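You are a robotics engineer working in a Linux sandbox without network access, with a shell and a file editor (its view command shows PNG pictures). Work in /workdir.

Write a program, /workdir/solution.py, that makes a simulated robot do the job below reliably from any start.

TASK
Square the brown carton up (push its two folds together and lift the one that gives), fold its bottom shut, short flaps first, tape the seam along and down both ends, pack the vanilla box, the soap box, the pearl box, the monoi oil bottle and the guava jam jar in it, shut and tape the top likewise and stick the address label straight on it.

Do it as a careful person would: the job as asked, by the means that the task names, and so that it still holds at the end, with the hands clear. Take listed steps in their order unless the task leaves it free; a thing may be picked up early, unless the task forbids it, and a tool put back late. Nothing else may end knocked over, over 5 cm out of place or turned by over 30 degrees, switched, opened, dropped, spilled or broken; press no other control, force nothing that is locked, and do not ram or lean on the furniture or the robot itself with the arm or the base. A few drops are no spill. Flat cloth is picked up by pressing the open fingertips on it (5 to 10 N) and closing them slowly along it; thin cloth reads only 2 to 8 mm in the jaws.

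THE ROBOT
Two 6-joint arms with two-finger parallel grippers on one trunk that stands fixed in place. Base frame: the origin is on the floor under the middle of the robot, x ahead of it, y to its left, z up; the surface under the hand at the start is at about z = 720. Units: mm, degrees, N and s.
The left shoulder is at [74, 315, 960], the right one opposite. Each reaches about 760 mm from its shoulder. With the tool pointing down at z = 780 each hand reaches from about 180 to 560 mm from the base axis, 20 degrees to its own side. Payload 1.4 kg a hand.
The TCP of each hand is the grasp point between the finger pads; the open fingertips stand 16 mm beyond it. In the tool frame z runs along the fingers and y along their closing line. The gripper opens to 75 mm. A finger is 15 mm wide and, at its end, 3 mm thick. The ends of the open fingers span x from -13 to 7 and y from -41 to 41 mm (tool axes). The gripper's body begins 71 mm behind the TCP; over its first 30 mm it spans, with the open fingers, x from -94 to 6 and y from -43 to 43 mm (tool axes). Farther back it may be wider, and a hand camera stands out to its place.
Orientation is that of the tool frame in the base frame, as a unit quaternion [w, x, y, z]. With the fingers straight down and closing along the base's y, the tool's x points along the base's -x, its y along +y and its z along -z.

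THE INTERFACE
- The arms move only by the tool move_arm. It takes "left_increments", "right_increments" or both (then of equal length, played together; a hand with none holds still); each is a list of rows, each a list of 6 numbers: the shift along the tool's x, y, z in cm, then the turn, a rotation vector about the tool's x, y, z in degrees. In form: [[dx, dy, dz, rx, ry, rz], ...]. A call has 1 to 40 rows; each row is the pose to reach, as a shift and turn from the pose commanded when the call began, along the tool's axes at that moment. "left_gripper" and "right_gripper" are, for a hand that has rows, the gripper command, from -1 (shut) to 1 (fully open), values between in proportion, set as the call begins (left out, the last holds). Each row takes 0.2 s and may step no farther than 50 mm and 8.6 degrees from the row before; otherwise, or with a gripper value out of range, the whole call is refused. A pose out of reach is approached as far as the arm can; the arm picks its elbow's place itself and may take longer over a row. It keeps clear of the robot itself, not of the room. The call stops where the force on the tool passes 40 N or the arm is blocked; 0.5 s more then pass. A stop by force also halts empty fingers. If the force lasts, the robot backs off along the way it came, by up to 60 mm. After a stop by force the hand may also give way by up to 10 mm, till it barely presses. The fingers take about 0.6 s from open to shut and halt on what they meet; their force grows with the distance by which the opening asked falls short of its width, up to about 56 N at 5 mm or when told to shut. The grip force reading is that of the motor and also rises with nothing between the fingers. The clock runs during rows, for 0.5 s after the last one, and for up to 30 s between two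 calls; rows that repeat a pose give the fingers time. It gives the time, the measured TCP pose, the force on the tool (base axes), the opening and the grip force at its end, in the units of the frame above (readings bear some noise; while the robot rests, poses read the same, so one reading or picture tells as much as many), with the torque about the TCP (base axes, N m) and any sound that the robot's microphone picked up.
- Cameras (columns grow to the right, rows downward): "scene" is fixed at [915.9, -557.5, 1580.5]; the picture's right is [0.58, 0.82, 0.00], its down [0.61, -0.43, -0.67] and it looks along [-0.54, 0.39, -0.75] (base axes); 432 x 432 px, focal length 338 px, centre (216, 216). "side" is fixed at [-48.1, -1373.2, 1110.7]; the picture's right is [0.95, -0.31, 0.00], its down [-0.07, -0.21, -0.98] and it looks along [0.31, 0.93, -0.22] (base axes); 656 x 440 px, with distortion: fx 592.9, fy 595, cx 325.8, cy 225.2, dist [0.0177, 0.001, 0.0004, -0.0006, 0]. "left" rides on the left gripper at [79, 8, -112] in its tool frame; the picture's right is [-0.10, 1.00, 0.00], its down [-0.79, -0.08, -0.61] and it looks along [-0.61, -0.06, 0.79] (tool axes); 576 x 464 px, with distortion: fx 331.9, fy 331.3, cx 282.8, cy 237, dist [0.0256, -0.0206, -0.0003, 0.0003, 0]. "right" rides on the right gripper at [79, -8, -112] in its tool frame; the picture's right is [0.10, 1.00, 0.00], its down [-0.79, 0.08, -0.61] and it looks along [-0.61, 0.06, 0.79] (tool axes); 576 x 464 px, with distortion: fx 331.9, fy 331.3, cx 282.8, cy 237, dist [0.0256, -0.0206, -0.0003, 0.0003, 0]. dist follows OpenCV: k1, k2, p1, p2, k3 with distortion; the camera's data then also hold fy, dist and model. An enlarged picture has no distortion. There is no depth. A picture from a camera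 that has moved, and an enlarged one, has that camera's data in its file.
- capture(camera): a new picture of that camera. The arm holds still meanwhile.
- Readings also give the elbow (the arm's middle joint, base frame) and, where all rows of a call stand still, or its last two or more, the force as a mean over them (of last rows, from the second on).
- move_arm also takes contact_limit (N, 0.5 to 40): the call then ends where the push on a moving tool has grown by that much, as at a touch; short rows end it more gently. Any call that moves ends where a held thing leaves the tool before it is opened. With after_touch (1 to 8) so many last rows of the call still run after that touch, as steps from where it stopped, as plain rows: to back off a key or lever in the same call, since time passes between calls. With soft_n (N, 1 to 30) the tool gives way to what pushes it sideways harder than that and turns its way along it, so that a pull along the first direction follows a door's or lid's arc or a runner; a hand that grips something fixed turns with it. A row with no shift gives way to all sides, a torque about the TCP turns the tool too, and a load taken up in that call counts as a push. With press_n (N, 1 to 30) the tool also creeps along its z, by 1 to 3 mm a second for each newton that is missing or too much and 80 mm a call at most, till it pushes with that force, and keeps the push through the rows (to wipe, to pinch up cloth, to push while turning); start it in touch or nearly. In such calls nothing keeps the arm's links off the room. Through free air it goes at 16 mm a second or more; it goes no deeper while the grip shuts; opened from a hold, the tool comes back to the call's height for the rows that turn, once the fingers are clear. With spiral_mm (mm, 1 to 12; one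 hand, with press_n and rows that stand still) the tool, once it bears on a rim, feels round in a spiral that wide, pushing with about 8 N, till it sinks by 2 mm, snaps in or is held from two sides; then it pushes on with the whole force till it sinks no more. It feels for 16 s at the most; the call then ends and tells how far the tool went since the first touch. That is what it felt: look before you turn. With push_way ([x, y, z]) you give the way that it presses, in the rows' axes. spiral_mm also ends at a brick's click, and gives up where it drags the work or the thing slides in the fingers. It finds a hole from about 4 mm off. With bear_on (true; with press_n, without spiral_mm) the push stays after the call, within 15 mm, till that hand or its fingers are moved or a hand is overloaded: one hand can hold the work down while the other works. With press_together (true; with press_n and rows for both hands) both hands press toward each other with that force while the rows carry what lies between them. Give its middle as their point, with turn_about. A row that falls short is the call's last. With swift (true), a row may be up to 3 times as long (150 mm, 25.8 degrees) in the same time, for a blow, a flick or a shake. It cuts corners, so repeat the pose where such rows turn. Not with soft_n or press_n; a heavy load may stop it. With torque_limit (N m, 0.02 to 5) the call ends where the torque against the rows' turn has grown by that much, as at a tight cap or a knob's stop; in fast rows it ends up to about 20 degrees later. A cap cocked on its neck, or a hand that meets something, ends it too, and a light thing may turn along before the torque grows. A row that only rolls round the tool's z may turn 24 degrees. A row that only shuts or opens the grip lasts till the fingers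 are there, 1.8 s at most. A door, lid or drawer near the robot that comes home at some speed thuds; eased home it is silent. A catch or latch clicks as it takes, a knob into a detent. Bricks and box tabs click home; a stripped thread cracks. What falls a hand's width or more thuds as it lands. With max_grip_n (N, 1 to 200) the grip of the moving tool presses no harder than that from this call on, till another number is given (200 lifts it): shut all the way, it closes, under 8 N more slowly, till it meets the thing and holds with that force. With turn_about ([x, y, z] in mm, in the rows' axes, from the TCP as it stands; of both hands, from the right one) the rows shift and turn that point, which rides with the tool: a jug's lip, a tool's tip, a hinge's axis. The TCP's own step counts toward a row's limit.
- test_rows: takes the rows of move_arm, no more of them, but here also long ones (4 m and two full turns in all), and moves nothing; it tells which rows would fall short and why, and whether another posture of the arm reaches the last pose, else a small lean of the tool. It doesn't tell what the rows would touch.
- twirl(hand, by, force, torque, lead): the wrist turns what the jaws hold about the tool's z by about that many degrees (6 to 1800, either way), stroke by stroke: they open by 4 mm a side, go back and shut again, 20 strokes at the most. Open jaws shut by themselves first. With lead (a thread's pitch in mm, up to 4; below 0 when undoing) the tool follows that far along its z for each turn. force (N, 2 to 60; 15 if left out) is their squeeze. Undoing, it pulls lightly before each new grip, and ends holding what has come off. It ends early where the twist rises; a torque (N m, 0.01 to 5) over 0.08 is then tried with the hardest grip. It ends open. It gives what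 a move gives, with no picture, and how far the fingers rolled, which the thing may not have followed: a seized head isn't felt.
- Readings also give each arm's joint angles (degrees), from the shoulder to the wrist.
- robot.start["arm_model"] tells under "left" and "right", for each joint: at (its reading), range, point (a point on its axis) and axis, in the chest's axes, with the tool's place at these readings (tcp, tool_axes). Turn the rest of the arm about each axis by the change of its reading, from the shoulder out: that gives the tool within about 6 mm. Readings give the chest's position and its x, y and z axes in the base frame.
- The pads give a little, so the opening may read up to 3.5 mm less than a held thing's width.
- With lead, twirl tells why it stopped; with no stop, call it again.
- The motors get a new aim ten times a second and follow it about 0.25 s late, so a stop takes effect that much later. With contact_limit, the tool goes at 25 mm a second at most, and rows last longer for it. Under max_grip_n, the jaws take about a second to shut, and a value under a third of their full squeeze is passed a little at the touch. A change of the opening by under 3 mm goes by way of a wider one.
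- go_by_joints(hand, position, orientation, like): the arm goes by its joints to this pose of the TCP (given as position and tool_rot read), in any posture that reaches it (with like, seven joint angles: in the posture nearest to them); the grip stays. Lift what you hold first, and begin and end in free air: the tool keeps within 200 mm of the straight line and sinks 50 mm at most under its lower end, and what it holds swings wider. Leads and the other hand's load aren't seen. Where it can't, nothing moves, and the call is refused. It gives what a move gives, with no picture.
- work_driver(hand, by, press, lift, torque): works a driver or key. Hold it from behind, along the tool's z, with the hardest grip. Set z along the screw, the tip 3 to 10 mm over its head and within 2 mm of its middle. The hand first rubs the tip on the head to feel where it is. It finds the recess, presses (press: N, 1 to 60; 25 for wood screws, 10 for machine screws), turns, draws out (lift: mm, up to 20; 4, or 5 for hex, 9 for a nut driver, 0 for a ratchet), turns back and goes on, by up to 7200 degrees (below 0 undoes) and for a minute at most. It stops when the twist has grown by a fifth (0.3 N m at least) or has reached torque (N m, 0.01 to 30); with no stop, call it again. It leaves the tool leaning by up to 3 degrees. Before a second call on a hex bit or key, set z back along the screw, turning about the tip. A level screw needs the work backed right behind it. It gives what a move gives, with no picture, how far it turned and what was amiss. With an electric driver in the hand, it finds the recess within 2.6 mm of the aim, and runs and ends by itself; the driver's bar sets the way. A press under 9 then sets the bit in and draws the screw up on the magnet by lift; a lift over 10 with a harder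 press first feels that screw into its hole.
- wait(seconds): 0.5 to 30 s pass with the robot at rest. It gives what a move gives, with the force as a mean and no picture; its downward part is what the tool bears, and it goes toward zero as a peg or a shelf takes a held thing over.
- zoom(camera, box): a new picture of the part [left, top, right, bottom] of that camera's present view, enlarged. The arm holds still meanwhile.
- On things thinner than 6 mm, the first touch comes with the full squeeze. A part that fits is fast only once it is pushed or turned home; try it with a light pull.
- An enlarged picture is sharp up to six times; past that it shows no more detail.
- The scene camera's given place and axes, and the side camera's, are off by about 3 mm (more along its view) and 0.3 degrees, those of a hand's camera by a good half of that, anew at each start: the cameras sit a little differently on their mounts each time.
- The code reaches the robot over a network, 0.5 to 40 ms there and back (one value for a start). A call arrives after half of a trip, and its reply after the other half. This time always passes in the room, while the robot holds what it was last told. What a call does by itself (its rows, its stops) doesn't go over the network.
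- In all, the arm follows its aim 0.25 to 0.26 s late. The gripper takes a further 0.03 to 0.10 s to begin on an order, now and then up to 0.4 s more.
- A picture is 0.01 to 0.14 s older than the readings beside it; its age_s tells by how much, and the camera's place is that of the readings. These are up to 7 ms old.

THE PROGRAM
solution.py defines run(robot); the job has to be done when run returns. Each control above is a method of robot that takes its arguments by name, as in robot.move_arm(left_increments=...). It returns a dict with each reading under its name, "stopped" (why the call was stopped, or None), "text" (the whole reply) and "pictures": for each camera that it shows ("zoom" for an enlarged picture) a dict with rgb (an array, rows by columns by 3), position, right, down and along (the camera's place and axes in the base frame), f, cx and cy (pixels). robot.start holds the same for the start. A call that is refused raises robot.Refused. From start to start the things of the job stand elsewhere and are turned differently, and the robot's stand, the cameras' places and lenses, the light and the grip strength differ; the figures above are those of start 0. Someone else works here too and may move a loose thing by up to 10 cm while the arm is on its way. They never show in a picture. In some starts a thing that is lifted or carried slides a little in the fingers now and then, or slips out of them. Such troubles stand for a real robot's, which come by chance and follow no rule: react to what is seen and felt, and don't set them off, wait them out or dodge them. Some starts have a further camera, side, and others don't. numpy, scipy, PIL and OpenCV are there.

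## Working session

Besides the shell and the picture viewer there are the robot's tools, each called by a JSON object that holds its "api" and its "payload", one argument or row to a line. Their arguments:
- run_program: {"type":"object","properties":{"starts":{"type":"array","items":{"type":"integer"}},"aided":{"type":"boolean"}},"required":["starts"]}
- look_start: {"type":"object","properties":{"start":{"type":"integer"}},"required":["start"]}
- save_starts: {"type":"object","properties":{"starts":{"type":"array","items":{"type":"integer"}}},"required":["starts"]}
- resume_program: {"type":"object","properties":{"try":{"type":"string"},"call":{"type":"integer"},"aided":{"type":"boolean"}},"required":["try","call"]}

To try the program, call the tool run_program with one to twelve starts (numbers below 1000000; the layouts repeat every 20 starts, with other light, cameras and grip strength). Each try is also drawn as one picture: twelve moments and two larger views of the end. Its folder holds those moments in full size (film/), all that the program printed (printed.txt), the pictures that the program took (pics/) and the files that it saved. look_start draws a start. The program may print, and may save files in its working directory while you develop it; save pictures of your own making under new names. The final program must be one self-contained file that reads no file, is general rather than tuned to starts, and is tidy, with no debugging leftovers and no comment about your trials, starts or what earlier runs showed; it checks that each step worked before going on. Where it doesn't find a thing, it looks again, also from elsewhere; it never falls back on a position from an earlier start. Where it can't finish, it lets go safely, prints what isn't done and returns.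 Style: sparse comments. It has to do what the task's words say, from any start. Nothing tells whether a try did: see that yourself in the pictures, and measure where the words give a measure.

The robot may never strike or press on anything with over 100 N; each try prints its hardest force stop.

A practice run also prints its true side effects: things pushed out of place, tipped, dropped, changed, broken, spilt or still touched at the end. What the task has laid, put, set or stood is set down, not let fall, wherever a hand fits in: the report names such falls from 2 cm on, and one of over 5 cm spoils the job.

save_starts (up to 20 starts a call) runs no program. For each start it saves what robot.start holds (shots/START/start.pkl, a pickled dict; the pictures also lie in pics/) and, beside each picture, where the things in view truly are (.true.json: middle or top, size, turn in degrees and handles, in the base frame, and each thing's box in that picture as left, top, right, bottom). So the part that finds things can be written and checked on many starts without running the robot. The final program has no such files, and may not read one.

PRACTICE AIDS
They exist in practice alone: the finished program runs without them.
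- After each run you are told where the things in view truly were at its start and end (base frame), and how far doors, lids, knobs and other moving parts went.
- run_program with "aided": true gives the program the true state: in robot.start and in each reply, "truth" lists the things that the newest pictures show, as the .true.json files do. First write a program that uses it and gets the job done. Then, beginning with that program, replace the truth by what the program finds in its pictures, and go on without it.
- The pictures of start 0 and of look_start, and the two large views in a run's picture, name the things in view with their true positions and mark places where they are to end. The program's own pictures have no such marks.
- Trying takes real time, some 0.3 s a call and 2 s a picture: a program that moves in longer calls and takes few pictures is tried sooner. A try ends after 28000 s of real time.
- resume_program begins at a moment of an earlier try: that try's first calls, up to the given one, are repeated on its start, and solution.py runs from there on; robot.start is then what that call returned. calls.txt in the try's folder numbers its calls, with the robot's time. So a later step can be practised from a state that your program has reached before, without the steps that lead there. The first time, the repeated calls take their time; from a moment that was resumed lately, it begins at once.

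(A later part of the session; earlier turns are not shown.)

```bash
cd /workdir; cat src/carton.py src/things.py src/dev.py src/exp.py src/job.py; cat b.sh l.sh
```

```text
# The carton

LENGTH, WIDTH, HEIGHT, FLAP, CARD = 240.0, 170.0, 111.0, 85.5, 3.5
HALF_A, HALF_B, LID = 121.7, 87.0, 57.5
LYING = np.array([[0, 0, 1], [1, 0, 0], [0, 1, 0]], float)


class Carton:
    """Its place (x, y, turn), the way it stands, the angle of its walls and those of its flaps.

    Lying, the place is that of the wall on the table. Standing, the turn is that of the seam. The walls are
    numbered right, far, left, near; flaps[0] are at the upper (or far) end, flaps[1] at the other.
    """

    def __init__(self, place, stance="lying", walls=2.0):
        self.place, self.stance, self.walls = np.array(place, float), stance, walls
        self.flaps = np.zeros((2, 4))

    @property
    def yaw(self):
        return self.place[2]

    @property
    def centre(self):
        return vec(*self.place[:2], TABLE + {"lying": WIDTH / 2 + CARD, "legs": HEIGHT / 2 + FLAP, "upright": LID}[self.stance])

    def at(self, a=0.0, b=0.0, c=0.0):
        return self.centre + rz(self.yaw) @ vec(a, b, c)

    def floor(self, a, b, height):
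        return self.at(a, b, TABLE + height - self.centre[2])

    def top(self, a, b, height):
        return self.at(a, b, LID + height)

    def outward(self, k):
        return rz(self.yaw + 90 * (k - 1)) @ X

    def on_flap(self, k, angle, reach, along=0.0):
        """A point in an upper flap folded by this angle, so far from its crease, and its outer normal."""
        out, t = self.outward(k), np.radians(angle)
        half, high = (HALF_A, HEIGHT / 2 - CARD) if k % 2 else (HALF_B, HEIGHT / 2)
        point = self.centre + half * out + high * Z + reach * (np.cos(t) * Z - np.sin(t) * out) + along * np.cross(Z, out)
        return point, np.cos(t) * out + np.sin(t) * Z

    def facing(self, yaw):
        """The same standing carton, with its seam reckoned the way nearer to yaw."""
        half_turns = round((yaw - self.yaw) / 180)
        return self.moved(self.place + 180 * half_turns * Z, flaps=np.roll(self.flaps, 2 * half_turns, 1))

    def moved(self, place=None, **changes):
        twin = Carton(self.place if place is None else place, self.stance, self.walls)
        twin.flaps = self.flaps.copy()
        twin.__dict__.update(changes)
        return twin

    def blocks(self):
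        """The four walls, then the flaps of each end."""
        slant = rz(180 - self.walls) @ X * WIDTH
        ring = vec(-LENGTH / 2, -WIDTH / 2, 0) + np.array([0 * X, LENGTH * X, LENGTH * X + slant, slant])
        walls, flaps = [], ([], [])
        for k in range(4):
            edge = ring[(k + 1) % 4] - ring[k]
            R = rz(heading(edge))
            middle, half, high = ring[k] + edge / 2 - R[:, 1] * CARD / 2, np.linalg.norm(edge) / 2, HEIGHT / 2 - CARD * (k % 2)
            walls.append((middle, R, vec(half, CARD / 2, high)))
            for end, up in enumerate((1, -1)):
                Rf = R @ rx(-up * self.flaps[end, k])
                flaps[end].append((middle + up * (high * Z + Rf[:, 2] * FLAP / 2), Rf, vec(half - CARD, CARD / 2, FLAP / 2)))
        R = rz(self.yaw) @ (LYING if self.stance == "lying" else np.eye(3))
        return [(self.centre + R @ c, R @ Rb, half) for c, Rb, half in walls + flaps[0] + flaps[1]]

    def bulk(self, body=False):
        """One block round all of it, or round all but its upper flaps."""
        blocks = self.blocks()
        points = np.vstack([corners(block) for block in (blocks[:4] + blocks[8:] if body else blocks)]) @ rz(self.yaw)
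        return rz(self.yaw) @ (points.min(0) + points.max(0)) / 2, rz(self.yaw), np.ptp(points, axis=0) / 2


def rough_carton(views, carton, span):
    """The place at which the carton's panels best cover what has its colour, and its outline lies on the rim of that."""
    home = carton.moved((0, 0, 0))
    grid = np.array(list(itertools.product((-1, -0.35, 0.35, 1), (0,), (-1, 1))))
    points = np.vstack([c + (grid * (half - 5)) @ R.T for c, R, half in home.blocks()])
    hull = corners(home.bulk(carton.stance != "lying"))
    maps = [cv2.GaussianBlur((1.4 * v.colour("card") - 0.4 - 0.6 * v.colour("table")) * v.clear, (0, 0), 1.5) for v in views]
    reach = max(2, round(9 * views[0].scale(carton.centre)))

    def score(places):
        moved = stood(points, places)
        away = ((places - carton.place) / np.multiply(span, 2)) ** 2
        rim = contrast(views[0], "card", stood(hull, places), reach)[0]
        return np.mean([v.at(m, moved).mean(1) for v, m in zip(views, maps)], 0) + 1.5 * rim - 0.1 * away.sum(1)

    return carton.moved(climb(score, carton.place, span, (12, 12, 6), 3)[0])


def support(views, carton, only=None, within=3.0):
    """How many edge points of these panels the pictures bear out, less those that they don't."""
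    blocks, total = carton.blocks(), 0
    for view in views:
        pixels = np.clip(within * view.scale(carton.centre), 1.5, 7)
        edges = Edges(view, blocks, only, 16).match(pixels + 0.9)
        total += ((edges.weight * np.exp(-(edges.offset / pixels) ** 2) - np.where(edges.outer, 0.4, 0.15)) * np.where(edges.outer, 1, 1.6)).sum()
    return total


def scan_angles(views, carton):
    """Tries all angles of the walls of a lying carton, or of each upper flap of a standing one."""
    if carton.stance == "lying":
        return max((carton.moved(walls=angle) for angle in np.arange(2.0, 120, 4)), key=lambda c: support(views, c, within=6))
    for k in (0, 2, 1, 3):
        tries = [carton.moved() for _ in range(22 + 5 * (k % 2))]
        for n, twin in enumerate(tries):
            twin.flaps[0, k] = 5 * n - 15
        carton = max([carton] + tries, key=lambda c: support(views, c, range(4, 8), 5) + (c is carton))
    return carton


def fit_carton(views, carton, loose, reaches=(16, 9, 5, 3)):
    """Fits its place and its angles to the edges; loose is how far the walls, the upper and the lower flaps may be off.

    Also gives the share of its outline that was found, and how uncertain its place is.
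    """
    x = origin = np.r_[carton.place, carton.walls, carton.flaps.ravel()]
    spread = np.r_[20, 20, 8, loose[0], np.repeat(loose[1:], 4)]
    only = range(8) if carton.stance == "upright" else None

    def shape(x):
        return carton.moved(x[:3], walls=x[3], flaps=x[4:].reshape(2, 4))

    for reach in reaches:
        blocks = shape(x).blocks()
        edges = [Edges(v, blocks, only).match(max(2.5, reach * v.scale(carton.centre))) for v in views]
        unit_mm = [1 / max(v.scale(carton.centre), 0.6) for v in views]

        def miss(x):
            blocks = shape(x).blocks()
            return np.concatenate([e.miss(blocks) * mm for e, mm in zip(edges, unit_mm)])

        x, H = solve(miss, np.concatenate([e.weight for e in edges]), x, origin, spread, max(reach / 3, 1.2), 2)
    blocks = shape(x).blocks()
    edges = [Edges(v, blocks, only).match(5) for v in views]
    hits = np.concatenate([e.hits(max(2, 3.5 * e.view.scale(carton.centre)))[e.outer] for e in edges])
    doubt = np.sqrt(np.diag(np.linalg.inv(H + np.diag(spread ** -2.0)))[:3]) * [1, 1, 2]
    return shape(x), hits.sum() / max(len(hits), 1), doubt.max()


# The loose things

def slab(size, centre):
    return corners((vec(*centre), np.eye(3), vec(*size) / 2))


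def drum(radius, low, high, x=0.0, y=0.0):
    ring = rz(np.arange(0, 360, 22.5)) @ X * radius * 1.012 + vec(x, y, 0)
    return np.vstack([ring + z * Z for z in {low, high}])


class Kind:
    """What a thing looks like, as convex parts of one colour each, and the blocks that it fills; z = 0 is its foot."""

    def __init__(self, parts, solids, period, weight=0.8, middle=(0, 0, 20)):
        self.parts, self.solids, self.period, self.weight, self.middle = parts, solids, period, weight, vec(*middle)
        self.size = vec(*solids[0][0])
        self.filling = np.vstack([block_balls(block, 24) for block in self.blocks(0 * X, 0)])

    def blocks(self, place, level=TABLE):
        return [(vec(*place[:2], level) + rz(place[2]) @ centre, rz(place[2]), vec(*size) / 2) for size, centre in self.solids]

    def balls(self, hold):
        return placed(self.filling, *hold)


def standing(place, level=TABLE):
    return vec(*place[:2], level), rz(place[2])


def packet(shade, size):
    solid = size, (0, 0, size[2] / 2)
    return Kind([(shade, slab((*size[:2], 0), (0, 0, size[2]))), ("other", slab(*solid))], [solid], 90 if size[0] == size[1] else 180)


HANDLE = (133, 22, 32), (-86.5, -17, 29)
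KINDS = {
    "vanilla box": packet("white", (130, 36, 26)),
    "soap box": packet("pink", (72, 46, 28)),
    "pearl box": packet("dark", (52, 52, 35)),
    "monoi oil bottle": Kind([("yellow", drum(13.5, 61, 78)), ("yellow", drum(13.5, 78, 78)), ("other", np.vstack([drum(18, 3, 48), drum(13.5, 78, 78)]))],
                             [((36, 36, 78), (0, 0, 39))], 0),
    "guava jam jar": Kind([("gold", drum(19, 48, 66)), ("warm", np.vstack([drum(23, 4, 38), drum(19, 66, 66)])), ("red", drum(23, 4, 40))],
                          [((46, 46, 66), (0, 0, 33))], 0),
    "label": Kind([("white", slab((98, 76, 0), (-8, 0, 75))), ("blue", slab((16, 76, 0), (49, 0, 75)))],
                  [((140, 116, 74), (26, 0, 37)), ((114, 76, 2), (0, 0, 75))], 360),
    "tape gun": Kind([("blue", drum(37, 53, 53, 37.5, 8.5)), ("blue", slab(*HANDLE)), ("tape", drum(54, 5, 53, 37.5, 8.5))],
                     [HANDLE, ((100, 100, 58), (37.5, 8.5, 29)), ((70, 60, 54), (120, -33, 27))], 360, 4.2, (20, 0, 29)),
}
GOODS = list(KINDS)[:5]
COMPASS = (rz(np.arange(7, 360, 15)) @ X)[:, :2]


def contrast(view, shade, points, reach):
    """How well the outline of a convex part has its colour within and not without: the sum and what of it is seen."""
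    uv = view.project(points)
    ring = np.take_along_axis(uv, (uv @ COMPASS.T).argmax(1)[..., None], 1)
    edge = np.roll(ring, -1, 1) - ring
    length = np.linalg.norm(edge, axis=2)
    out = unit(edge[..., ::-1] * [1, -1])[:, :, None] * reach
    line = ring[:, :, None] + edge[:, :, None] * np.linspace(0.1, 0.9, 5)[:, None]
    image = view.soft(shade, 0.5 * reach)
    inner, outer = (cv2.remap(image, np.float32(line + k * out).reshape(len(uv), -1, 2), None, cv2.INTER_LINEAR) for k in (-1, 1))
    seen = inner[..., 1] * outer[..., 1] * np.repeat(length / (5 * length.sum(1, keepdims=True) + 1e-9), 5, 1)
    return ((inner[..., 0] - outer[..., 0]) * seen).sum(1), seen.sum(1)


def likeness(views, parts, stand, reach):
    """For each trial pose, how well all parts show in all views; stand puts a part's points there."""
    total, seen = 0, 0.5
    for shade, points in parts:
        points = stand(points)
        for view in views:
            scale = view.scale(points.reshape(-1, 3).mean(0))
            value, share = contrast(view, shade, points, np.clip(round(2 * reach * scale) / 2, 1.5, 14))
            total, seen = total + value, seen + share
    return total / np.maximum(seen, 0.8 * len(parts))


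def find(views, name, around, span, level=TABLE):
    """The best place (x, y, turn) for a thing within span of around, and how well it fits there."""
    kind = KINDS[name]
    around, span = vec(*around), np.minimum(span, (1e3, 1e3, kind.period / 2))
    shade, points = kind.parts[0]
    middle = points[points[:, 2] > points[:, 2].max() - 1].mean(0) + level * Z
    probes = middle + 0.6 * (points[points[:, 2] > points[:, 2].max() - 1] + level * Z - middle)
    steps = [np.arange(-np.floor(s / d), np.floor(s / d) + 1) * d for s, d in zip(span, (7, 7, 8 if kind.size[0] > 60 else 15))]
    grid = around + np.stack(np.meshgrid(*steps), -1).reshape(-1, 3)
    spots = stood(probes[::max(len(probes) // 4, 1)], grid)
    filled = np.max([v.at(v.soft(shade, 2).prod(-1), spots).mean(1) for v in views], 0)
    grid = grid[np.argsort(-filled)[:min((filled > 0.3).sum(), 4000)]]
    views = [v for v in views if len(grid) and v.at(v.clear, stood(middle[None], grid)).any()]
    if not views:
        return around, 0.0

    def score(reach):
        return lambda places: likeness(views, kind.parts, lambda points: stood(points + level * Z, places), reach)

    place = grid[score(5)(grid).argmax()]
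    turn = 3 * (kind.period > 0)
    place = climb(score(3), place, (4, 4, 2 * turn), (2, 2, 3), 1)[0]
    place = climb(score(1.5), place, (2, 2, turn), (1, 1, 1.5), 3)[0]
    return place, score(2.5)(place[None])[0]


def table_edge(view):
    """The x of the table's near edge."""
    line = np.arange(-450, 450, 12.0)[:, None] * Y + TABLE * Z
    table = view.colour("table")

    def score(places):
        within, without = (stood(line + k * X, places) for k in (6, -6))
        return ((view.at(table, within) - view.at(table, without)) * view.at(view.clear, without)).mean(1)

    return climb(score, (290, 0, 0), (190, 0, 0), (4, 1, 1), 2)[0][0]


def poster_foot(views, guess):
    """The place of the line on which the poster stands."""
    line = np.arange(-150, 151, 10.0)[:, None] * Y + TABLE * Z
    whites = [v.colour("white") * v.clear for v in views]
    greens = [v.colour("table") * v.clear for v in views]

    def score(places):
        sheet, before = stood(line + vec(3, 0, 6), places), stood(line - 7 * X, places)
        return sum((v.at(white, sheet) * v.at(green, before)).mean(1) for v, white, green in zip(views, whites, greens))

    place, value = climb(score, guess, (70, 0, 14), (5, 1, 2), 2)
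    return place if value > 0.4 else guess - 25 * X


def poster_blocks(foot):
    """The leaning poster, and the shelf and what else stands behind it."""
    R, p = rz(foot[2]) @ ry(24), vec(*foot[:2], TABLE)
    return [(p + R @ vec(40, 0, 170), R, vec(40, 255, 170)), (p + vec(330, 0, 300), np.eye(3), vec(180, 900, 300))]


import time, pickle, sys, zlib, traceback
np.set_printoptions(precision=1, suppress=True, linewidth=220)
LOG = open('log.txt', 'w')
def log(*a): print(*a, file=LOG, flush=True)
STD = ('position','tool_rot','wrist_force','moment','gripper_width','finger_force','joint angles','elbow','chest','clock','allow a turn','mean force','stops so far')
TRUTH = {}
NOW = {'clock': 0, 'n': 0, 'truth': [], 'shot': 0, 'ang': {}}
VIEWS = []
def I(v): return ','.join('%d' % round(x) for x in np.ravel(v))
class Counted:
    def __init__(self, robot): self.r = robot; self.see(robot.start)
    def see(self, r):
        NOW['clock'] = r.get('clock', NOW['clock'])
        if 'truth' in r: NOW['truth'] = r['truth']
        for t in r.get('truth', []): TRUTH[t['name']] = dict(t, n=NOW['n'])
    def __getattr__(self, k):
        a = getattr(self.r, k)
        if k in ('start', 'Refused'): return a
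        def f(*x, **kw):
            NOW['n'] += 1
            r = a(*x, **kw); self.see(r)
            e = [l for l in r['text'].split('\n') if l and not any(k in l.split(':')[0] for k in STD)]
            if e and k not in ('zoom', 'capture'): log('  !', r['clock'], [x[:160] for x in e])
            return r
        return f
import types
sys.modules['sol'] = _M = types.ModuleType('sol')
for _c in [c for c in list(globals().values()) if isinstance(c, type) and c.__module__ == Arm.__module__]: _c.__module__ = 'sol'; setattr(_M, _c.__name__, _c)
def keep(name, obj):
    open(name + '.pkz', 'wb').write(zlib.compress(pickle.dumps(obj), 1))
def plain(v): return dict(v.__dict__, maps={})
def changes():
    out = []
    for t in sorted(NOW['truth'], key=lambda t: t['name']):
        w = t['name'].split()
        if w[0] == 'brown' and len(w) > 2: n, v, tol = ''.join(x[0] for x in w[2:]), vec(t.get('now', 0)), 1.5
        elif 'centre' in t: n, v, tol = w[0][:4], vec(*t['centre'], t['yaw'], t['tilt']), 2.5
        else: continue
        if n not in ('lw', 'bw') and (n not in NOW['ang'] or abs(NOW['ang'][n] - v).max() > tol): NOW['ang'][n] = v; out.append(n + '=' + I(v))
    return ' '.join(out)
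def hook(cls, name, after):
    old = getattr(cls, name)
    def new(self, *a, **k):
        r = old(self, *a, **k); after(self, r, a, k); return r
    setattr(cls, name, new)
def caller():
    return '/'.join(f.name for f in traceback.extract_stack()[:-1] if f.name not in ('new', 'go', 'caller', '<lambda>', 'run', 'play', '<listcomp>', '<module>', 'moved_', 'chose_', 'saw_', 'shot_') and f.name[0] != '_' and 'run' not in f.name and f.name != 'main')[-34:]
def moved_(g, r, a, k):
    log('m%d t%d' % (NOW['n'], NOW['clock']), caller(), *['%s e%s F%s w%d' % (s[0], I(m.pose[0] - m.aim[0]), I(m.force), m.width) for s, m in g.arm.items() if s in k], changes())
def shot_(g, r, a, k):
    NOW['shot'] += 1; r.id = NOW['shot']
    keep('v%03d' % r.id, (plain(r), dict(TRUTH), g.carton and g.carton.__dict__, dict(g.places), NOW['n'], caller()))
def chose_(g, r, a, k):
    if not any(f.name in ('lookout', 'choose', 'plan_turn', 'short_room', 'slot_room', 'tape_room') for f in traceback.extract_stack()): log('  choose', caller(), [I(x) if not isinstance(x, (str, tuple)) else x for x in r[0]], '%.0f' % r[1])
def saw_(g, r, a, k):
    c = g.carton; log('  SAW v%d' % NOW['shot'], c.stance, c.place, 'w%.0f' % c.walls, I(c.flaps[0]), I(c.flaps[1]), 'off %.0f' % r, changes())
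hook(Mover, 'move', moved_); hook(Looker, 'zoom', shot_); hook(Looker, 'shoot', shot_); hook(Mover, 'choose', chose_); hook(Bench, 'see_carton', saw_)
def _spy(name, fmt):
    old = globals()[name]
    def new(*a, **k):
        r = old(*a, **k); log('  ' + name, fmt(r, a)); return r
    globals()[name] = new
_spy('fit_carton', lambda r, a: 'share %.2f doubt %.1f' % r[1:])
_spy('find', lambda r, a: '%s %s %.2f v%s' % (a[1], r[0], r[1], [getattr(v, 'id', 0) for v in a[0]]))
def play(cls, robot, steps, resume=None):
    """steps: names of methods (or (name, args)); resume: (run, index) goes on after that many steps."""
    first = 0
    if resume:
        state, NOW_, T = pickle.loads(zlib.decompress(open('/workdir/runs/%s/ck%02d.pkz' % resume, 'rb').read()))
        NOW.update(NOW_); TRUTH.update(T); first = resume[1]
        g = cls.__new__(cls); g.__dict__.update(state); g.robot = Counted(robot); g.take(robot.start)
    else: g = cls(Counted(robot))
    try:
        for k, step in list(enumerate(steps))[first:]:
            name, *args = step if isinstance(step, tuple) else (step,)
            t = time.process_time(); log('== %d %s' % (k, name))
            name(g) if callable(name) else getattr(g, name)(*args)
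            keep('ck%02d' % (k + 1), ({a: b for a, b in g.__dict__.items() if a != 'robot'}, NOW, TRUTH))
            log('== ck%02d call %d t%d cpu %.0f %s' % (k + 1, NOW['n'], NOW['clock'], time.process_time() - t, time.strftime('%H:%M:%S')))
    except Exception:
        log(traceback.format_exc()[-900:]); print(traceback.format_exc()[-200:])
    return g
def gun_(g,r,a,k):
    t=TRUTH.get('blue tape gun')
    if t and g.right.hold and 'roll' in caller():
        p,R=g.right.pose;q=p+R@(g.right.hold[0]+g.right.hold[1]@ROLLER)
        log('      roller',I(rz(-g.carton.yaw)@(q-g.carton.top(0,0,0))))
hook(Mover,'move',gun_)
def long_(g): g.straddle=g.shut_long()
def tape_(g): g.tape(g.straddle)
def run(robot):
    g=play(Packer,robot,STEPS[:5]+[long_],resume=('048_start0',5))


STEPS = ["survey", "square", "stand_up", "fold_short", "to_taping", "seal", "turn_over", "pack_all", "to_short", "fold_short", "to_taping", "seal", "to_label", "label"]
#!/bin/bash
cd /workdir; cat src/{core,body,motion,see,carton,eyes}.py $(for f in things work fold tape pack job; do ls src/$f.py 2>/dev/null; done) src/dev.py ${@:-src/exp.py} > solution.py; python3 -m py_compile solution.py
#!/bin/bash
# l.sh [runprefix] [width]: log with truth lines joined to the line before
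cd /workdir; cat $(ls -d runs/${1}* | tail -1)/log.txt | awk '/^   T/{print prev, substr($0,5); prev=""; next}{if(prev!="")print prev; prev=$0}END{print prev}' | cut -c1-${2:-260}
```

```bash
cd /workdir; cat src/pack.py src/eyes.py
```

```text
# Packing and labelling

FLOOR = TABLE + 6
# For each thing: its place in the carton and how far it leans as it goes in, then the height, width and force of the grip
SLOTS = {
    "vanilla box": ((48, -45, -11), 21, 36, 16),
    "soap box": ((76, 38, 12), 21, 46, 14),
    "pearl box": ((76, -30, -9), 23, 52, 14),
    "guava jam jar": ((5, -40, -5), 58, 38, 25),
    "monoi oil bottle": ((19, 4, 0), 69, 27, 25),
}


def good_grasp(name, place, turn, pitch, along):
    """turn is from the thing's long side; for a round thing it is the heading itself."""
    R = rz(place[2] + turn)
    return vec(*place[:2], TABLE + SLOTS[name][1]) + along * R[:, 0], R @ down(0, pitch)


def slot_path(carton, name, pitch, along, turn, tilt):
    """From above the flaps down to the thing's place; it enters near the middle and tilted, for the sake of reach."""
    (a, b, lean), height, width, _ = SLOTS[name]
    a, b = a + along, b - height * np.sin(np.radians(lean))
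    height += FLOOR - TABLE + width / 2 * np.sin(np.radians(abs(lean)))

    def pose(a, b, up, tilt):
        return carton.floor(a, b, height + up), rz(carton.yaw) @ rx(lean * (up < 100)) @ down(turn, pitch + tilt)

    return [pose(a + 1.2 * tilt, 0, 215, tilt), pose(a + tilt, 0.2 * b, 145, 0.7 * tilt), pose(a + 0.5 * tilt, 0.8 * b, 78, 0.3 * tilt),
            pose(a, b, 20, 0), pose(a, b, 0, 0)]


def label_grasp(place, turn, roll, inward=12, up=1.0):
    return tip(vec(*place[:2], TABLE + 75 + up) + rz(place[2]) @ X * (inward - 57), down(place[2] + turn, 60) @ rz(roll))


# The label hangs from the fingers: its far end touches first, then it is bowed down. Along, height and pitch.
LAYING = ((-25, 110, 62), (-25, 80, 62), (-25, 66, 62), (-32, 55, 62), (-42, 42, 62), (-50, 26, 60), (-54, 16, 56))
LEAVING = ((-62, 15, 56), (-70, 16, 56), (-80, 18, 56), (-105, 22, 56))
LABEL_B = 40


def label_pose(carton, turn, roll, a, height, pitch):
    return carton.top(a, LABEL_B, height), down(carton.yaw + turn, pitch) @ rz(roll)


def dab_pose(carton, way, lean, turn, height, a=28, b=LABEL_B):
    return touching(carton.top(a, b, height), leaning(carton.yaw + way, lean) @ down(carton.yaw + turn), Z)


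class Packer(Taper):
    def plan_pick(self, side, name, pitch, along):
        place, period = self.places[name], KINDS[name].period
        turns = np.arange(0, 360, period) if period else heading(place - base(side)) - place[2] + np.array([0, 25, -25, 50, -50, 75, -75])

        def score(turn):
            pose = good_grasp(name, place, turn, pitch, along)
            return self.room({side: [pose, hover(pose), shifted(pose, 70 * Z)]}, SLOTS[name][2] + 22, ("table", name), True)

        return self.choose(score, turns)

    def plan_slot(self, carton, side, name, pitch, along):
        panels = carton.blocks()[:8]

        def score(turn, tilt):
            return self.room({side: slot_path(carton, name, pitch, along, turn, tilt)}, SLOTS[name][2] + 8, alone=True, also=panels) + 8

        return self.choose(score, (0,), (0, 12, 24), cost=lambda turn, tilt: 0.1 * tilt)

    def grips(self, name):
        """The pitches and the shifts along the thing with which it may be gripped."""
        if name == "vanilla box":
            return (30, 38, 46), (0, 12)
        return ((40, 34, 46), (-6, -14)) if KINDS[name].period else ((4, 10, -2), (0,))

    def slot_room(self, carton, side, *names):
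        for name in names:
            yield self.choose(lambda *grip: self.plan_slot(carton, side, name, *grip)[1], *self.grips(name))[1]

    def plan_pack(self, side, name):
        def score(*grip):
            yield self.plan_pick(side, name, *grip)[1]
            yield self.plan_slot(self.carton, side, name, *grip)[1]

        return self.choose(score, *self.grips(name))

    def take_good(self, side, name, grip):
        def plan():
            turn = self.plan_pick(side, name, *grip())[0][0] + self.places[name][2]
            return lambda place: good_grasp(name, place, wrap(turn - place[2] + (KINDS[name].period and wrap(place[2] - turn, KINDS[name].period))), *grip())

        _, _, width, force = SLOTS[name]
        self.pick(side, name, plan, min(width + 22, 75), width, force)

    def restage(self, side, name):
        """Moves a thing to where it can be gripped as its place in the carton needs."""
        def score(x, y, turn):
            self.places[name] = place = vec(x, y, heading(vec(x, y, 0) - base(side)) + turn)
            pose = good_grasp(name, place, 0, *grip)
            yield self.distance(placed(KINDS[name].filling, *standing(place)), (name,)) - 10
            yield self.room({side: [pose, shifted(pose, 100 * Z)]}, 70, ("table", name), True)
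            yield self.plan_pack(side, name)[1]

        def reach(*grip):
            return self.plan_pick(side, name, *grip)[1]

        start, s = self.places[name], SIGN[side]
        grip = self.choose(reach, (10, 20, 30, 40, 47), (0, -25) if name == "vanilla box" else (0,), cost=lambda pitch, along: 0.1 * (pitch - along))[0]
        ranges = self.edge + vec(45, 80, 120, 160, 200, 250), s * vec(330, 280, 380, 430, 230, 480, 530, 180), (0, 30, -30)
        next(score(*self.choose(score, *ranges)[0]))
        place, self.places[name] = self.places[name], start
        self.take_good(side, name, lambda: grip)
        self.go(side, shifted(self.arm[side].aim, 60 * Z))
        self.put(side, name, place + (heading(self.arm[side].hold[1].T @ -X) * -1) * Z, min(SLOTS[name][2] + 22, 75))

    def pack(self, side, name):
        arm, width = self.arm[side], SLOTS[name][2]
        for _ in range(2):
            if self.plan_pack(side, name)[1] < 3:
                self.restage(side, name)
        grip = self.plan_pack(side, name)[0]
        self.take_good(side, name, lambda: grip)
        self.go(side, shifted(arm.aim, 60 * Z))

        def plan():
            option = self.plan_slot(self.carton, side, name, *grip)[0]
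            return {side: slot_path(self.carton, name, *grip, *option)[0]}, option

        option = self.approach(plan, None)
        path = slot_path(self.carton, name, *grip, *option)
        self.go(side, path[0])
        self.settle(side)
        self.go(side, path[1:4], speed=80)
        self.lower(side, path[4], width + 8)
        self.go(side, path[3::-1], speed=100)
        self.shoot(side)

    def turn_over(self):
        self.turn_carton(OVER, lambda carton: self.slot_room(carton, "right", "vanilla box"),
                         self.edge_range(400, 110), (-40, 0, -80, 40), (0, 10, -10))
        self.carton.flaps[1] = 90
        self.see_carton(loose=(1.5, 8, 1))

    def pack_all(self):
        """The right hand puts the vanilla box at the far end; the carton is then turned about for the left hand."""
        names = list(SLOTS)
        for side, some, yaw in (("right", names[:1], 0), ("left", names[1:], -180)):
            s = SIGN[side]
            self.note_carton(self.carton.facing(yaw))
            self.bring(lambda carton: self.slot_room(carton, side, *some[::-1]),
                       self.edge_range(400, 100), s * vec(100, 60, 140, 20, -20, 180), -s * vec(30, 20, 40, 10, 50), lift=0)
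            for name in some:
                self.pack(side, name)

    def to_short(self):
        self.note_carton(self.carton.facing(90))
        self.bring(self.short_room, self.edge_range(400, 95), (0, 30, -30, 60, -60), (90, 100, 80), lift=0)

    def plan_dab(self, carton, turn, roll):
        lefts = [label_pose(carton, turn, roll, *at) for at in (LAYING[-1], LEAVING[-1])]
        ranges = (90, 120, 60), (36,), (60, 30, 90)
        return self.choose(lambda *option: self.room({"left": lefts, "right": [dab_pose(carton, *option, h) for h in (0, 0)]}, {"left": 10, "right": 0}) - 10,
                           *ranges, enough=10)

    def plan_label(self, carton):
        def score(turn, roll):
            grasp = label_grasp(self.places["label"], turn, roll)
            yield self.room({"left": [grasp, hover(grasp), shifted(grasp, 120 * Z)]}, 22, ("label", "table", "carton"), True, [carton.bulk()])
            yield self.room({"left": [label_pose(carton, turn, roll, *at) for at in LAYING[::3] + LEAVING[-1:]]}, 10, alone=True)
            yield self.plan_dab(carton, turn, roll)[1]

        return self.choose(score, (0, -12, 12), (90, -90), enough=10, cost=lambda turn, roll: 0.3 * abs(turn) + (roll < 0))

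    def to_label(self):
        self.note_carton(self.carton.facing(0))
        if self.plan_label(self.carton)[1] < 5:
            self.turn_carton(SLIDE, lambda carton: [self.plan_label(carton.moved(flaps=self.carton.flaps))[1] + 3],
                             self.edge_range(430, 110), (40, 0, 80, -40, 120), (-15, -5, -25, 5))
            self.carton.flaps[:] = 90
            self.see_carton(loose=(1, 1, 1))

    def label(self):
        for _ in range(4):
            turn, roll = self.plan_label(self.carton)[0]
            self.arrive({"left": hover(label_grasp(self.places["label"], turn, roll))}, 22)
            if self.see_thing("left", "label"):
                break
        place = self.places["label"]
        self.go("left", label_grasp(place, turn, roll, -15, 4), speed=80)
        self.settle("left")
        self.go("left", label_grasp(place, turn, roll), speed=40)
        self.settle("left")
        self.grip("left", 0, 30)
        self.go("left", [label_grasp(place, turn, roll, *at) for at in ((9, 16), (2, 41), (-18, 120))], speed=35)
        self.left.held = beads((0, 0, 10), down(0, 60).T @ rz(0) @ vec(80, 0, -67) @ rz(roll), 30)
        self.approach(lambda: ({"left": label_pose(self.carton, turn, roll, *LAYING[0])}, None), None, loose=(1, 1, 1))
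        carton = self.carton
        self.go("left", label_pose(carton, turn, roll, *LAYING[1]))
        self.settle("left")
        self.go("left", [label_pose(carton, turn, roll, *at) for at in LAYING[2:]], speed=30, hold=1)
        self.left.held = NOTHING
        dab = self.plan_dab(carton, turn, roll)[0]
        self.travel("right", dab_pose(carton, *dab, 45, b=-20), 0)
        self.go("right", [dab_pose(carton, *dab, 35), dab_pose(carton, *dab, 12)], speed=80)
        self.settle("right")
        self.right.push = -8 * Z, TIP
        self.go("right", dab_pose(carton, *dab, 0), speed=30, hold=2)
        self.grip("left", 10)
        self.go("left", [label_pose(carton, turn, roll, *at) for at in LEAVING], speed=20)
        self.go("left", shifted(self.left.aim, rz(carton.yaw) @ vec(-10, 60, 50)))
        self.home("left")
        self.relax()
        self.go("right", dab_pose(carton, *dab, 15))
        for a in (48, 0, -25, -48):
            self.go("right", dab_pose(carton, *dab, 12, a))
            self.right.push = -6 * Z, TIP
            self.go("right", dab_pose(carton, *dab, 0, a), speed=30, hold=2)
            self.relax()
            self.go("right", dab_pose(carton, *dab, 15, a))
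        self.go("right", dab_pose(carton, *dab, 70))
        self.home()
        self.zoom(carton.top(0, 0, 0), 160)


# Cameras and calibration

HAND_SHAPES = (np.array([(7, 0, 16), (-13, 0, 16), (7, 3, 16), (-13, 3, 16), (7, 10, -20), (7, 0, -62), (7, 28, -62), (-60, 0, -35),
                         (-60, 14, -35), (-100, 0, -55), (-100, 28, -62)], float), corners((vec(-44, 0, -80), np.eye(3), vec(54, 46, 20))))
CAL_SPREAD = vec(0.5, 0.5, 0.5, 2.2, 0.9, 1.4, 12, 12, 12, 0.5, 0.7, 1.7, 1.7, 1.7, 0.2, 0.2, 0.2)


def camera_pose(side, q, lag, mount, cal):
    p, R = true_pose(side, q, lag, cal)
    return p + R @ (mount[0] + cal[11:14]), R @ from_rotvec(cal[14:]) @ mount[1]


class Looker(Mover):
    def __init__(self, robot):
        super().__init__(robot)
        self.scene = View(robot.start["pictures"]["scene"], "scene")
        self.scene_error = np.zeros(6)
        self.mount = {}
        for side in SIGN:
            view, (p, R) = View(robot.start["pictures"][side], side), pose_of(robot.start, side)
            self.mount[side] = R.T @ (view.p - p), R.T @ view.R

    def masked(self, view):
        for side, arm in self.arm.items():
            if side == view.name:
                p, R = arm.pose
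                for shape in (HAND_SHAPES[0] + arm.width / 2 * Y, (HAND_SHAPES[0] + arm.width / 2 * Y) * [1, -1, 1], HAND_SHAPES[1]):
                    view.hide(p + shape @ R.T, 9)
                view.hide_balls(placed(arm.held, p, R))
            else:
                view.hide_balls(arm.balls())
        return view

    def zoom(self, point, radius):
        """An enlarged picture of the scene camera, about that point."""
        whole = self.scene
        half = np.clip(radius * whole.scale(point), whole.size[1] / 12, whole.size[1] / 2) * whole.size / whole.size[1]
        middle = np.clip(whole.project(point), half, whole.size - half)
        box = [int(round(v)) for v in (*(middle - half), *(middle + half))]
        view = View(self.robot.zoom(camera="scene", box=box)["pictures"]["zoom"], "scene")
        view.p, view.R = nudged((view.p, view.R), self.scene_error)
        return self.masked(view)

    def shoot(self, side):
        arm = self.arm[side]
        view = View(self.robot.capture(camera=side)["pictures"][side], side)
        view.state = arm.q, arm.lag, self.mount[side]
        view.p, view.R = camera_pose(side, *view.state, arm.cal)
        return self.masked(view)

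    def facing(self, side, point, R, distance):
        """The pose with these axes from which the hand's camera has the point just above the fingers."""
        offset, axes = self.mount[side]
        return point - R @ (offset + distance * unit(axes @ vec(0, -0.3, 1))), R

    def lookout(self, side, point, distance, turn=0, pitch=5):
        way = heading(point - base(side)) + turn

        def pose(extra, lean, far):
            return self.facing(side, point, down(way + extra, pitch + lean), distance + far)

        def score(*option):
            return self.room({side: [pose(*option)]}, 75, (), True)

        return pose(*self.choose(score, (0, -20, 20, -40, 40, -65, 65), (0, -12, 12, 25, -25), (0, -40, 50, 100, 160), enough=45,
                                 cost=lambda extra, lean, far: 0.1 * abs(extra) + 0.2 * abs(lean) + 0.05 * abs(far))[0])

    def look(self, side, point, distance=300, turn=0, pitch=5):
        self.arrive({side: self.lookout(side, point, distance, turn, pitch)}, 75)
        return self.shoot(side)


def locate_camera(view, carton):
    """Puts the camera where the carton's edges say; gives the information on its pose, or None."""
    blocks, pose, x = carton.blocks(), (view.p, view.R), np.zeros(6)
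    hand = view.name in SIGN
    for reach in (60, 40, 24, 14, 8, 4, 3, 3) if hand else (12, 6, 4, 3, 3):
        edges = Edges(view, blocks, spacing=8).match(reach)
        if len(edges.uv) < 40:
            return None
        x, H = solve(lambda x: edges.miss(blocks, nudged(pose, x)), edges.weight, x, np.zeros(6),
                     vec(9, 9, 9, 3, 3, 3) / (1 if hand else 3), max(reach / 3, 1.0))
        view.p, view.R = nudged(pose, x)
    return H if edges.hits(1.5)[edges.outer].mean() > 0.5 else None


def calibrate(sightings, carton):
    """Fits both arms, the scene camera and the carton's place to where each picture of it was truly taken from."""
    noise = np.diag(vec(0.9, 0.9, 0.9, 0.17, 0.17, 0.17) ** 2)
    whiten = [np.linalg.cholesky(np.linalg.inv(np.linalg.inv(H + 1e-6 * np.eye(6)) + noise * (view.name in SIGN))).T
              for view, _, H in sightings]
    spread = np.r_[CAL_SPREAD, CAL_SPREAD, 3.5, 3.5, 3.5, 0.3, 0.3, 0.3, 30, 30, 5]
    rest = {side: joints(side, vec(350, 270 * s, 800), down())[0] for side, s in SIGN.items()}

    def miss(x):
        cal, turn, out = {"left": x[:17], "right": x[17:34]}, rz(x[42]), []
        for (view, given, _), W in zip(sightings, whiten):
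            model = camera_pose(view.name, *view.state, cal[view.name]) if view.name in SIGN else nudged(given, x[34:40])
            seen = carton.centre + vec(*x[40:42], 0) + turn @ (view.p - carton.centre), turn @ view.R
            out.append(W @ difference(model, seen))
        return np.concatenate(out + [(true_pose(side, q, 0, cal[side])[0] - forward(side, q)[0]) / 2 for side, q in rest.items()])

    x = np.zeros(43)
    for soft in (30, 8, 3):
        x, _ = solve(miss, np.full(len(miss(x)), soft ** 2), x, np.zeros(43), spread, soft, 2)
    return {"left": x[:17], "right": x[17:34]}, x[34:40], carton.moved(carton.place + x[40:])
```

```bash
cd /workdir; ./l.sh 049 200 | grep -v 'fit_carton\|choose' | tail -30; cat tools/common.py tools/m.py; ls runs/049_start0 runs/049_start0/pics | head -40
```

```text
m136 t257 long_/shut_long/come_to_flaps l e-3,2,-1 F0,2,0 w0 r e0,0,-3 F3,0,1 w0 
m137 t258 ng_/shut_long/come_to_flaps/settle l e1,-2,0 F-3,3,-2 w0 r e0,0,0 F2,0,1 w0 
m138 t259 ng_/shut_long/come_to_flaps/settle l e2,0,-1 F3,-2,2 w0 
m139 t259 long_/shut_long/come_to_flaps l e2,0,2 F-1,1,0 w0 r e0,0,1 F0,-1,0 w0 
m140 t260 long_/shut_long/fold_long l e-1,-6,4 F-2,6,-1 w0 r e-3,8,3 F2,-4,0 w0 brow=429,-5,863,-175,91 bbf=6 fbf=13
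m141 t261 long_/shut_long/fold_long l e-1,-5,4 F-2,6,0 w0 r e-3,8,3 F2,-5,-1 w0 fbf=15
m142 t262 long_/shut_long/fold_long l e0,-1,0 F-1,7,1 w0 r e-3,8,3 F3,-4,0 w0 btf=2 fbf=24
m143 t263 long_/shut_long/fold_long l e-1,0,1 F-2,6,3 w0 r e-3,8,2 F1,-3,0 w0 fbf=35
m144 t264 long_/shut_long/fold_long l e-1,-3,3 F0,3,7 w0 r e-3,7,2 F2,-3,1 w0 fbf=51
m145 t265 long_/shut_long/fold_long l e-1,-4,1 F1,2,6 w0 r e-3,6,2 F1,-2,-1 w0 bbf=4 fbf=69
m146 t267 long_/shut_long/fold_long l e0,-5,-1 F1,-2,5 w0 r e-2,5,2 F0,0,0 w0 bbf=2 fbf=88 ftf=3
m147 t268 long_/shut_long brow=430,-2,861,-175,90 fbf=90
m148 t269 long_/shut_long/fold_long l e-3,-4,-7 F1,2,15 w0 r e-4,7,3 F0,-5,-1 w0 bbf=13
m149 t270 long_/shut_long/fold_long l e-3,-4,-7 F-1,3,15 w0 r e-4,4,4 F2,-6,2 w0 bbf=20
m150 t271 long_/shut_long/fold_long l e-3,-3,-7 F-1,3,15 w0 r e-4,6,4 F0,-5,4 w0 bbf=30
m151 t272 long_/shut_long/fold_long l e-3,-3,-7 F0,1,14 w0 r e-5,5,5 F0,-3,4 w0 bbf=40
m152 t273 long_/shut_long/fold_long l e-3,-2,-7 F-1,1,13 w0 r e-5,7,4 F1,-2,5 w0 bbf=54
m153 t274 long_/shut_long/fold_long l e-3,-2,-7 F0,0,14 w0 r e-4,7,3 F2,-1,5 w0 bbf=69
m154 t275 long_/shut_long/fold_long l e-2,-2,-7 F-1,0,14 w0 r e-5,6,-1 F1,1,5 w0 bbf=88
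m156 t299 long_/shut_long l e2,-1,-1 F0,0,-1 w0 r e-1,1,3 F0,0,0 w0 bbf=53 fbf=53
m157 t301 long_/shut_long/travel r e1,-1,-3 F0,0,0 w50 
m158 t303 _/shut_long/approach/arrive/travel l e-1,0,3 F-1,5,-2 w74 
  SAW v47 legs [429.8 -91.3   4.6] w92 53,90,53,86 5,0,-1,-1 off 3 
m161 t307 long_/shut_long l e0,1,2 F0,0,1 w74 
m162 t307 long_/shut_long/settle l e-2,0,-3 F0,-1,1 w74 
m163 t308 long_/shut_long/settle l e0,1,-2 F2,-1,-1 w74 
m164 t309 long_/shut_long l e2,-2,4 F0,-1,2 w74 fbf=55
m165 t311 long_/shut_long l e-15,23,-9 F-4,-1,22 w74 brow=429,8,861,-177,90 fbf=90
  SAW v49 legs [430.3 -79.4   3.4] w91 90,91,88,90 0,0,-1,-3 off 12 
== ck06 call 167 t311 cpu 6 21:23:02
import pickle,json,glob,sys,os,zlib,time
for _f in 'core body motion see carton eyes things work fold tape pack job'.split():
    if os.path.exists(f'/workdir/src/{_f}.py'): exec(compile(open(f'/workdir/src/{_f}.py').read(),_f+'.py','exec'))
np.set_printoptions(precision=1,suppress=True,linewidth=200)
def start(s): return pickle.load(open(f'/workdir/shots/{s}/start.pkl','rb'))
def truth(s):
    T={}
    for c in ['scene','left','right','side']:
        f=f'/workdir/shots/{s}/pics/000_{c}.true.json'
        if os.path.exists(f):
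            for t in json.load(open(f))['things']: T.setdefault(t['name'],t)
    return T
def flat(T):
    if 'brown carton' in T: t=T['brown carton'];return vec(*t['centre'][:2],t['yaw']+90)
    t=T['brown carton back wall'];a=t['axis'];yaw=np.degrees(np.arctan2(-a[1],-a[0]))
    return vec(*(vec(*t['centre'])+rz(yaw)@vec(0,170,-10))[:2],yaw)
def load(f): return pickle.loads(zlib.decompress(open(f,'rb').read()))
def asview(d):
    v=View.__new__(View);v.__dict__.update(d);v.maps={};return v
def montage(ims,cols,w,f='/workdir/view/a.png'):
    ims=[cv2.resize(i,(w,int(i.shape[0]*w/i.shape[1])),interpolation=cv2.INTER_AREA if w<i.shape[1] else cv2.INTER_CUBIC) for i in ims];rows=[]
    for i in range(0,len(ims),cols):
        r=ims[i:i+cols];h=max(a.shape[0] for a in r)
        rows.append(np.hstack([np.pad(a,((0,h-a.shape[0]),(0,0),(0,0))) for a in r]+[np.zeros((h,w,3),np.uint8)]*(cols-len(r))))
    cv2.imwrite(f,np.vstack(rows))
def draw(v,blocks=None,text='',only=None):
    im=v.rgb[:,:,::-1].copy();im[v.clear==0]=im[v.clear==0]*.6+[70,0,70]
    if blocks is not None:
        e=Edges(v,blocks,only).match(5)
        for u,o,h in zip(e.uv,e.outer,e.hits(2.5)): cv2.circle(im,(int(u[0]*8),int(u[1]*8)),12,((0,255,0) if h else (0,0,255)) if o else ((255,255,0) if h else (255,0,255)),-1,cv2.LINE_AA,3)
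    cv2.putText(im,text,(4,22),0,.7,(0,255,255),2);return im
GUNS={0:(424,-371,10),1:(374,-421,10),5:(435,-401,17)}
def trueplace(T,name):
    t=T.get({'label':'address label','tape gun':'blue tape gun'}.get(name,name))
    return None if t is None else vec(*t['centre'][:2],t['yaw']+90*(name=='label'))
def drawthing(im,v,name,place,col=(0,255,255)):
    for sh,pts in KINDS[name].parts: cv2.polylines(im,[cv2.convexHull(np.int32(8*v.project(stood(pts+TABLE*Z,place[None])[0])))],True,col,1,cv2.LINE_AA,3)
def views(run,ids):
    out=[]
    for i in ids:
        d=load(glob.glob('/workdir/runs/%s*/v%03d.pkz'%(run,i))[0]);v=asview(d[0]);v.T=d[1];v.guess=d[2];v.places=d[3];v.call=d[4];v.who=d[5];out.append(v)
    return out
def ascarton(d):
    c=Carton.__new__(Carton);c.__dict__.update(d);return c
def trueflaps(T,c):
    out=np.full(4,np.nan)
    for n,t in T.items():
        if n.endswith('flap') and t['pivot'][2]>c.centre[2]+20:
            d=vec(*t['pivot'])-c.centre;out[np.argmax([unit(d*[1,1,0])@c.outward(k) for k in range(4)])]=t['now']
    return out
def groups(run):
    V=views(run,sorted(int(f[-7:-4]) for f in glob.glob('/workdir/runs/%s*/v*.pkz'%run)));G=[]
    for v in V:
        if 'see_carton' not in v.who or 'look' in v.who: continue
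        if v.name=='scene':G.append([v])
        elif G:G[-1].append(v)
    return G
#!/usr/bin/env python3
"""montage: m.py RUN(or 'last') pattern cols width [slice]"""
import sys,glob,cv2,numpy as np,os
run=sys.argv[1]
run=sorted(glob.glob('/workdir/runs/*'))[-1] if run=='last' else sorted(glob.glob(f'/workdir/runs/{run}*'))[-1]
fs=[]
for pat in sys.argv[2].split(','): fs+=sorted(glob.glob(f'{run}/{pat}'))
fs=[f for f in fs if f.endswith(('.png','.jpg'))]
cols=int(sys.argv[3]);w=int(sys.argv[4])
if len(sys.argv)>5: fs=eval('fs['+sys.argv[5]+']') if ':' in sys.argv[5] else [fs[i] for i in eval('['+sys.argv[5]+']')]
ims=[]
if not fs: cv2.imwrite("/workdir/view/a.png",np.zeros((8,8,3),np.uint8));sys.exit("no pictures")
for f in fs:
    im=cv2.imread(f);h=int(im.shape[0]*w/im.shape[1])
    im=cv2.resize(im,(w,h),interpolation=cv2.INTER_AREA if w<im.shape[1] else cv2.INTER_CUBIC)
    cv2.putText(im,os.path.basename(f)[:-4],(3,14),0,0.45,(0,255,255),1);ims.append(im)
rows=[]
for i in range(0,len(ims),cols):
    r=ims[i:i+cols];h=max(a.shape[0] for a in r)
    r=[np.pad(a,((0,h-a.shape[0]),(0,0),(0,0))) for a in r]+[np.zeros((h,w,3),np.uint8)]*(cols-len(r))
    rows.append(np.hstack(r))
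cv2.imwrite('/workdir/view/a.png',np.vstack(rows));print(run,len(fs),np.vstack(rows).shape)
runs/049_start0:
calls.txt
ck06.pkz
film
film.png
log.txt
pics
printed.txt
solution.py
v043.pkz
v044.pkz
v045.pkz
v046.pkz
v047.pkz
v048.pkz
v049.pkz

runs/049_start0/pics:
159_right.json
159_right.png
163_zoom.json
163_zoom.png
164_left.json
164_left.png
165_right.json
165_right.png
191_zoom.json
191_zoom.png
192_left.json
192_left.png
198_zoom.json
198_zoom.png
199_left.json
199_left.png
```

```bash
cd /workdir; python3 tools/m.py 049 'pics/19*.png' 2 640
```

```text
/workdir/runs/049_start0 4 (1280, 1280, 3)
```

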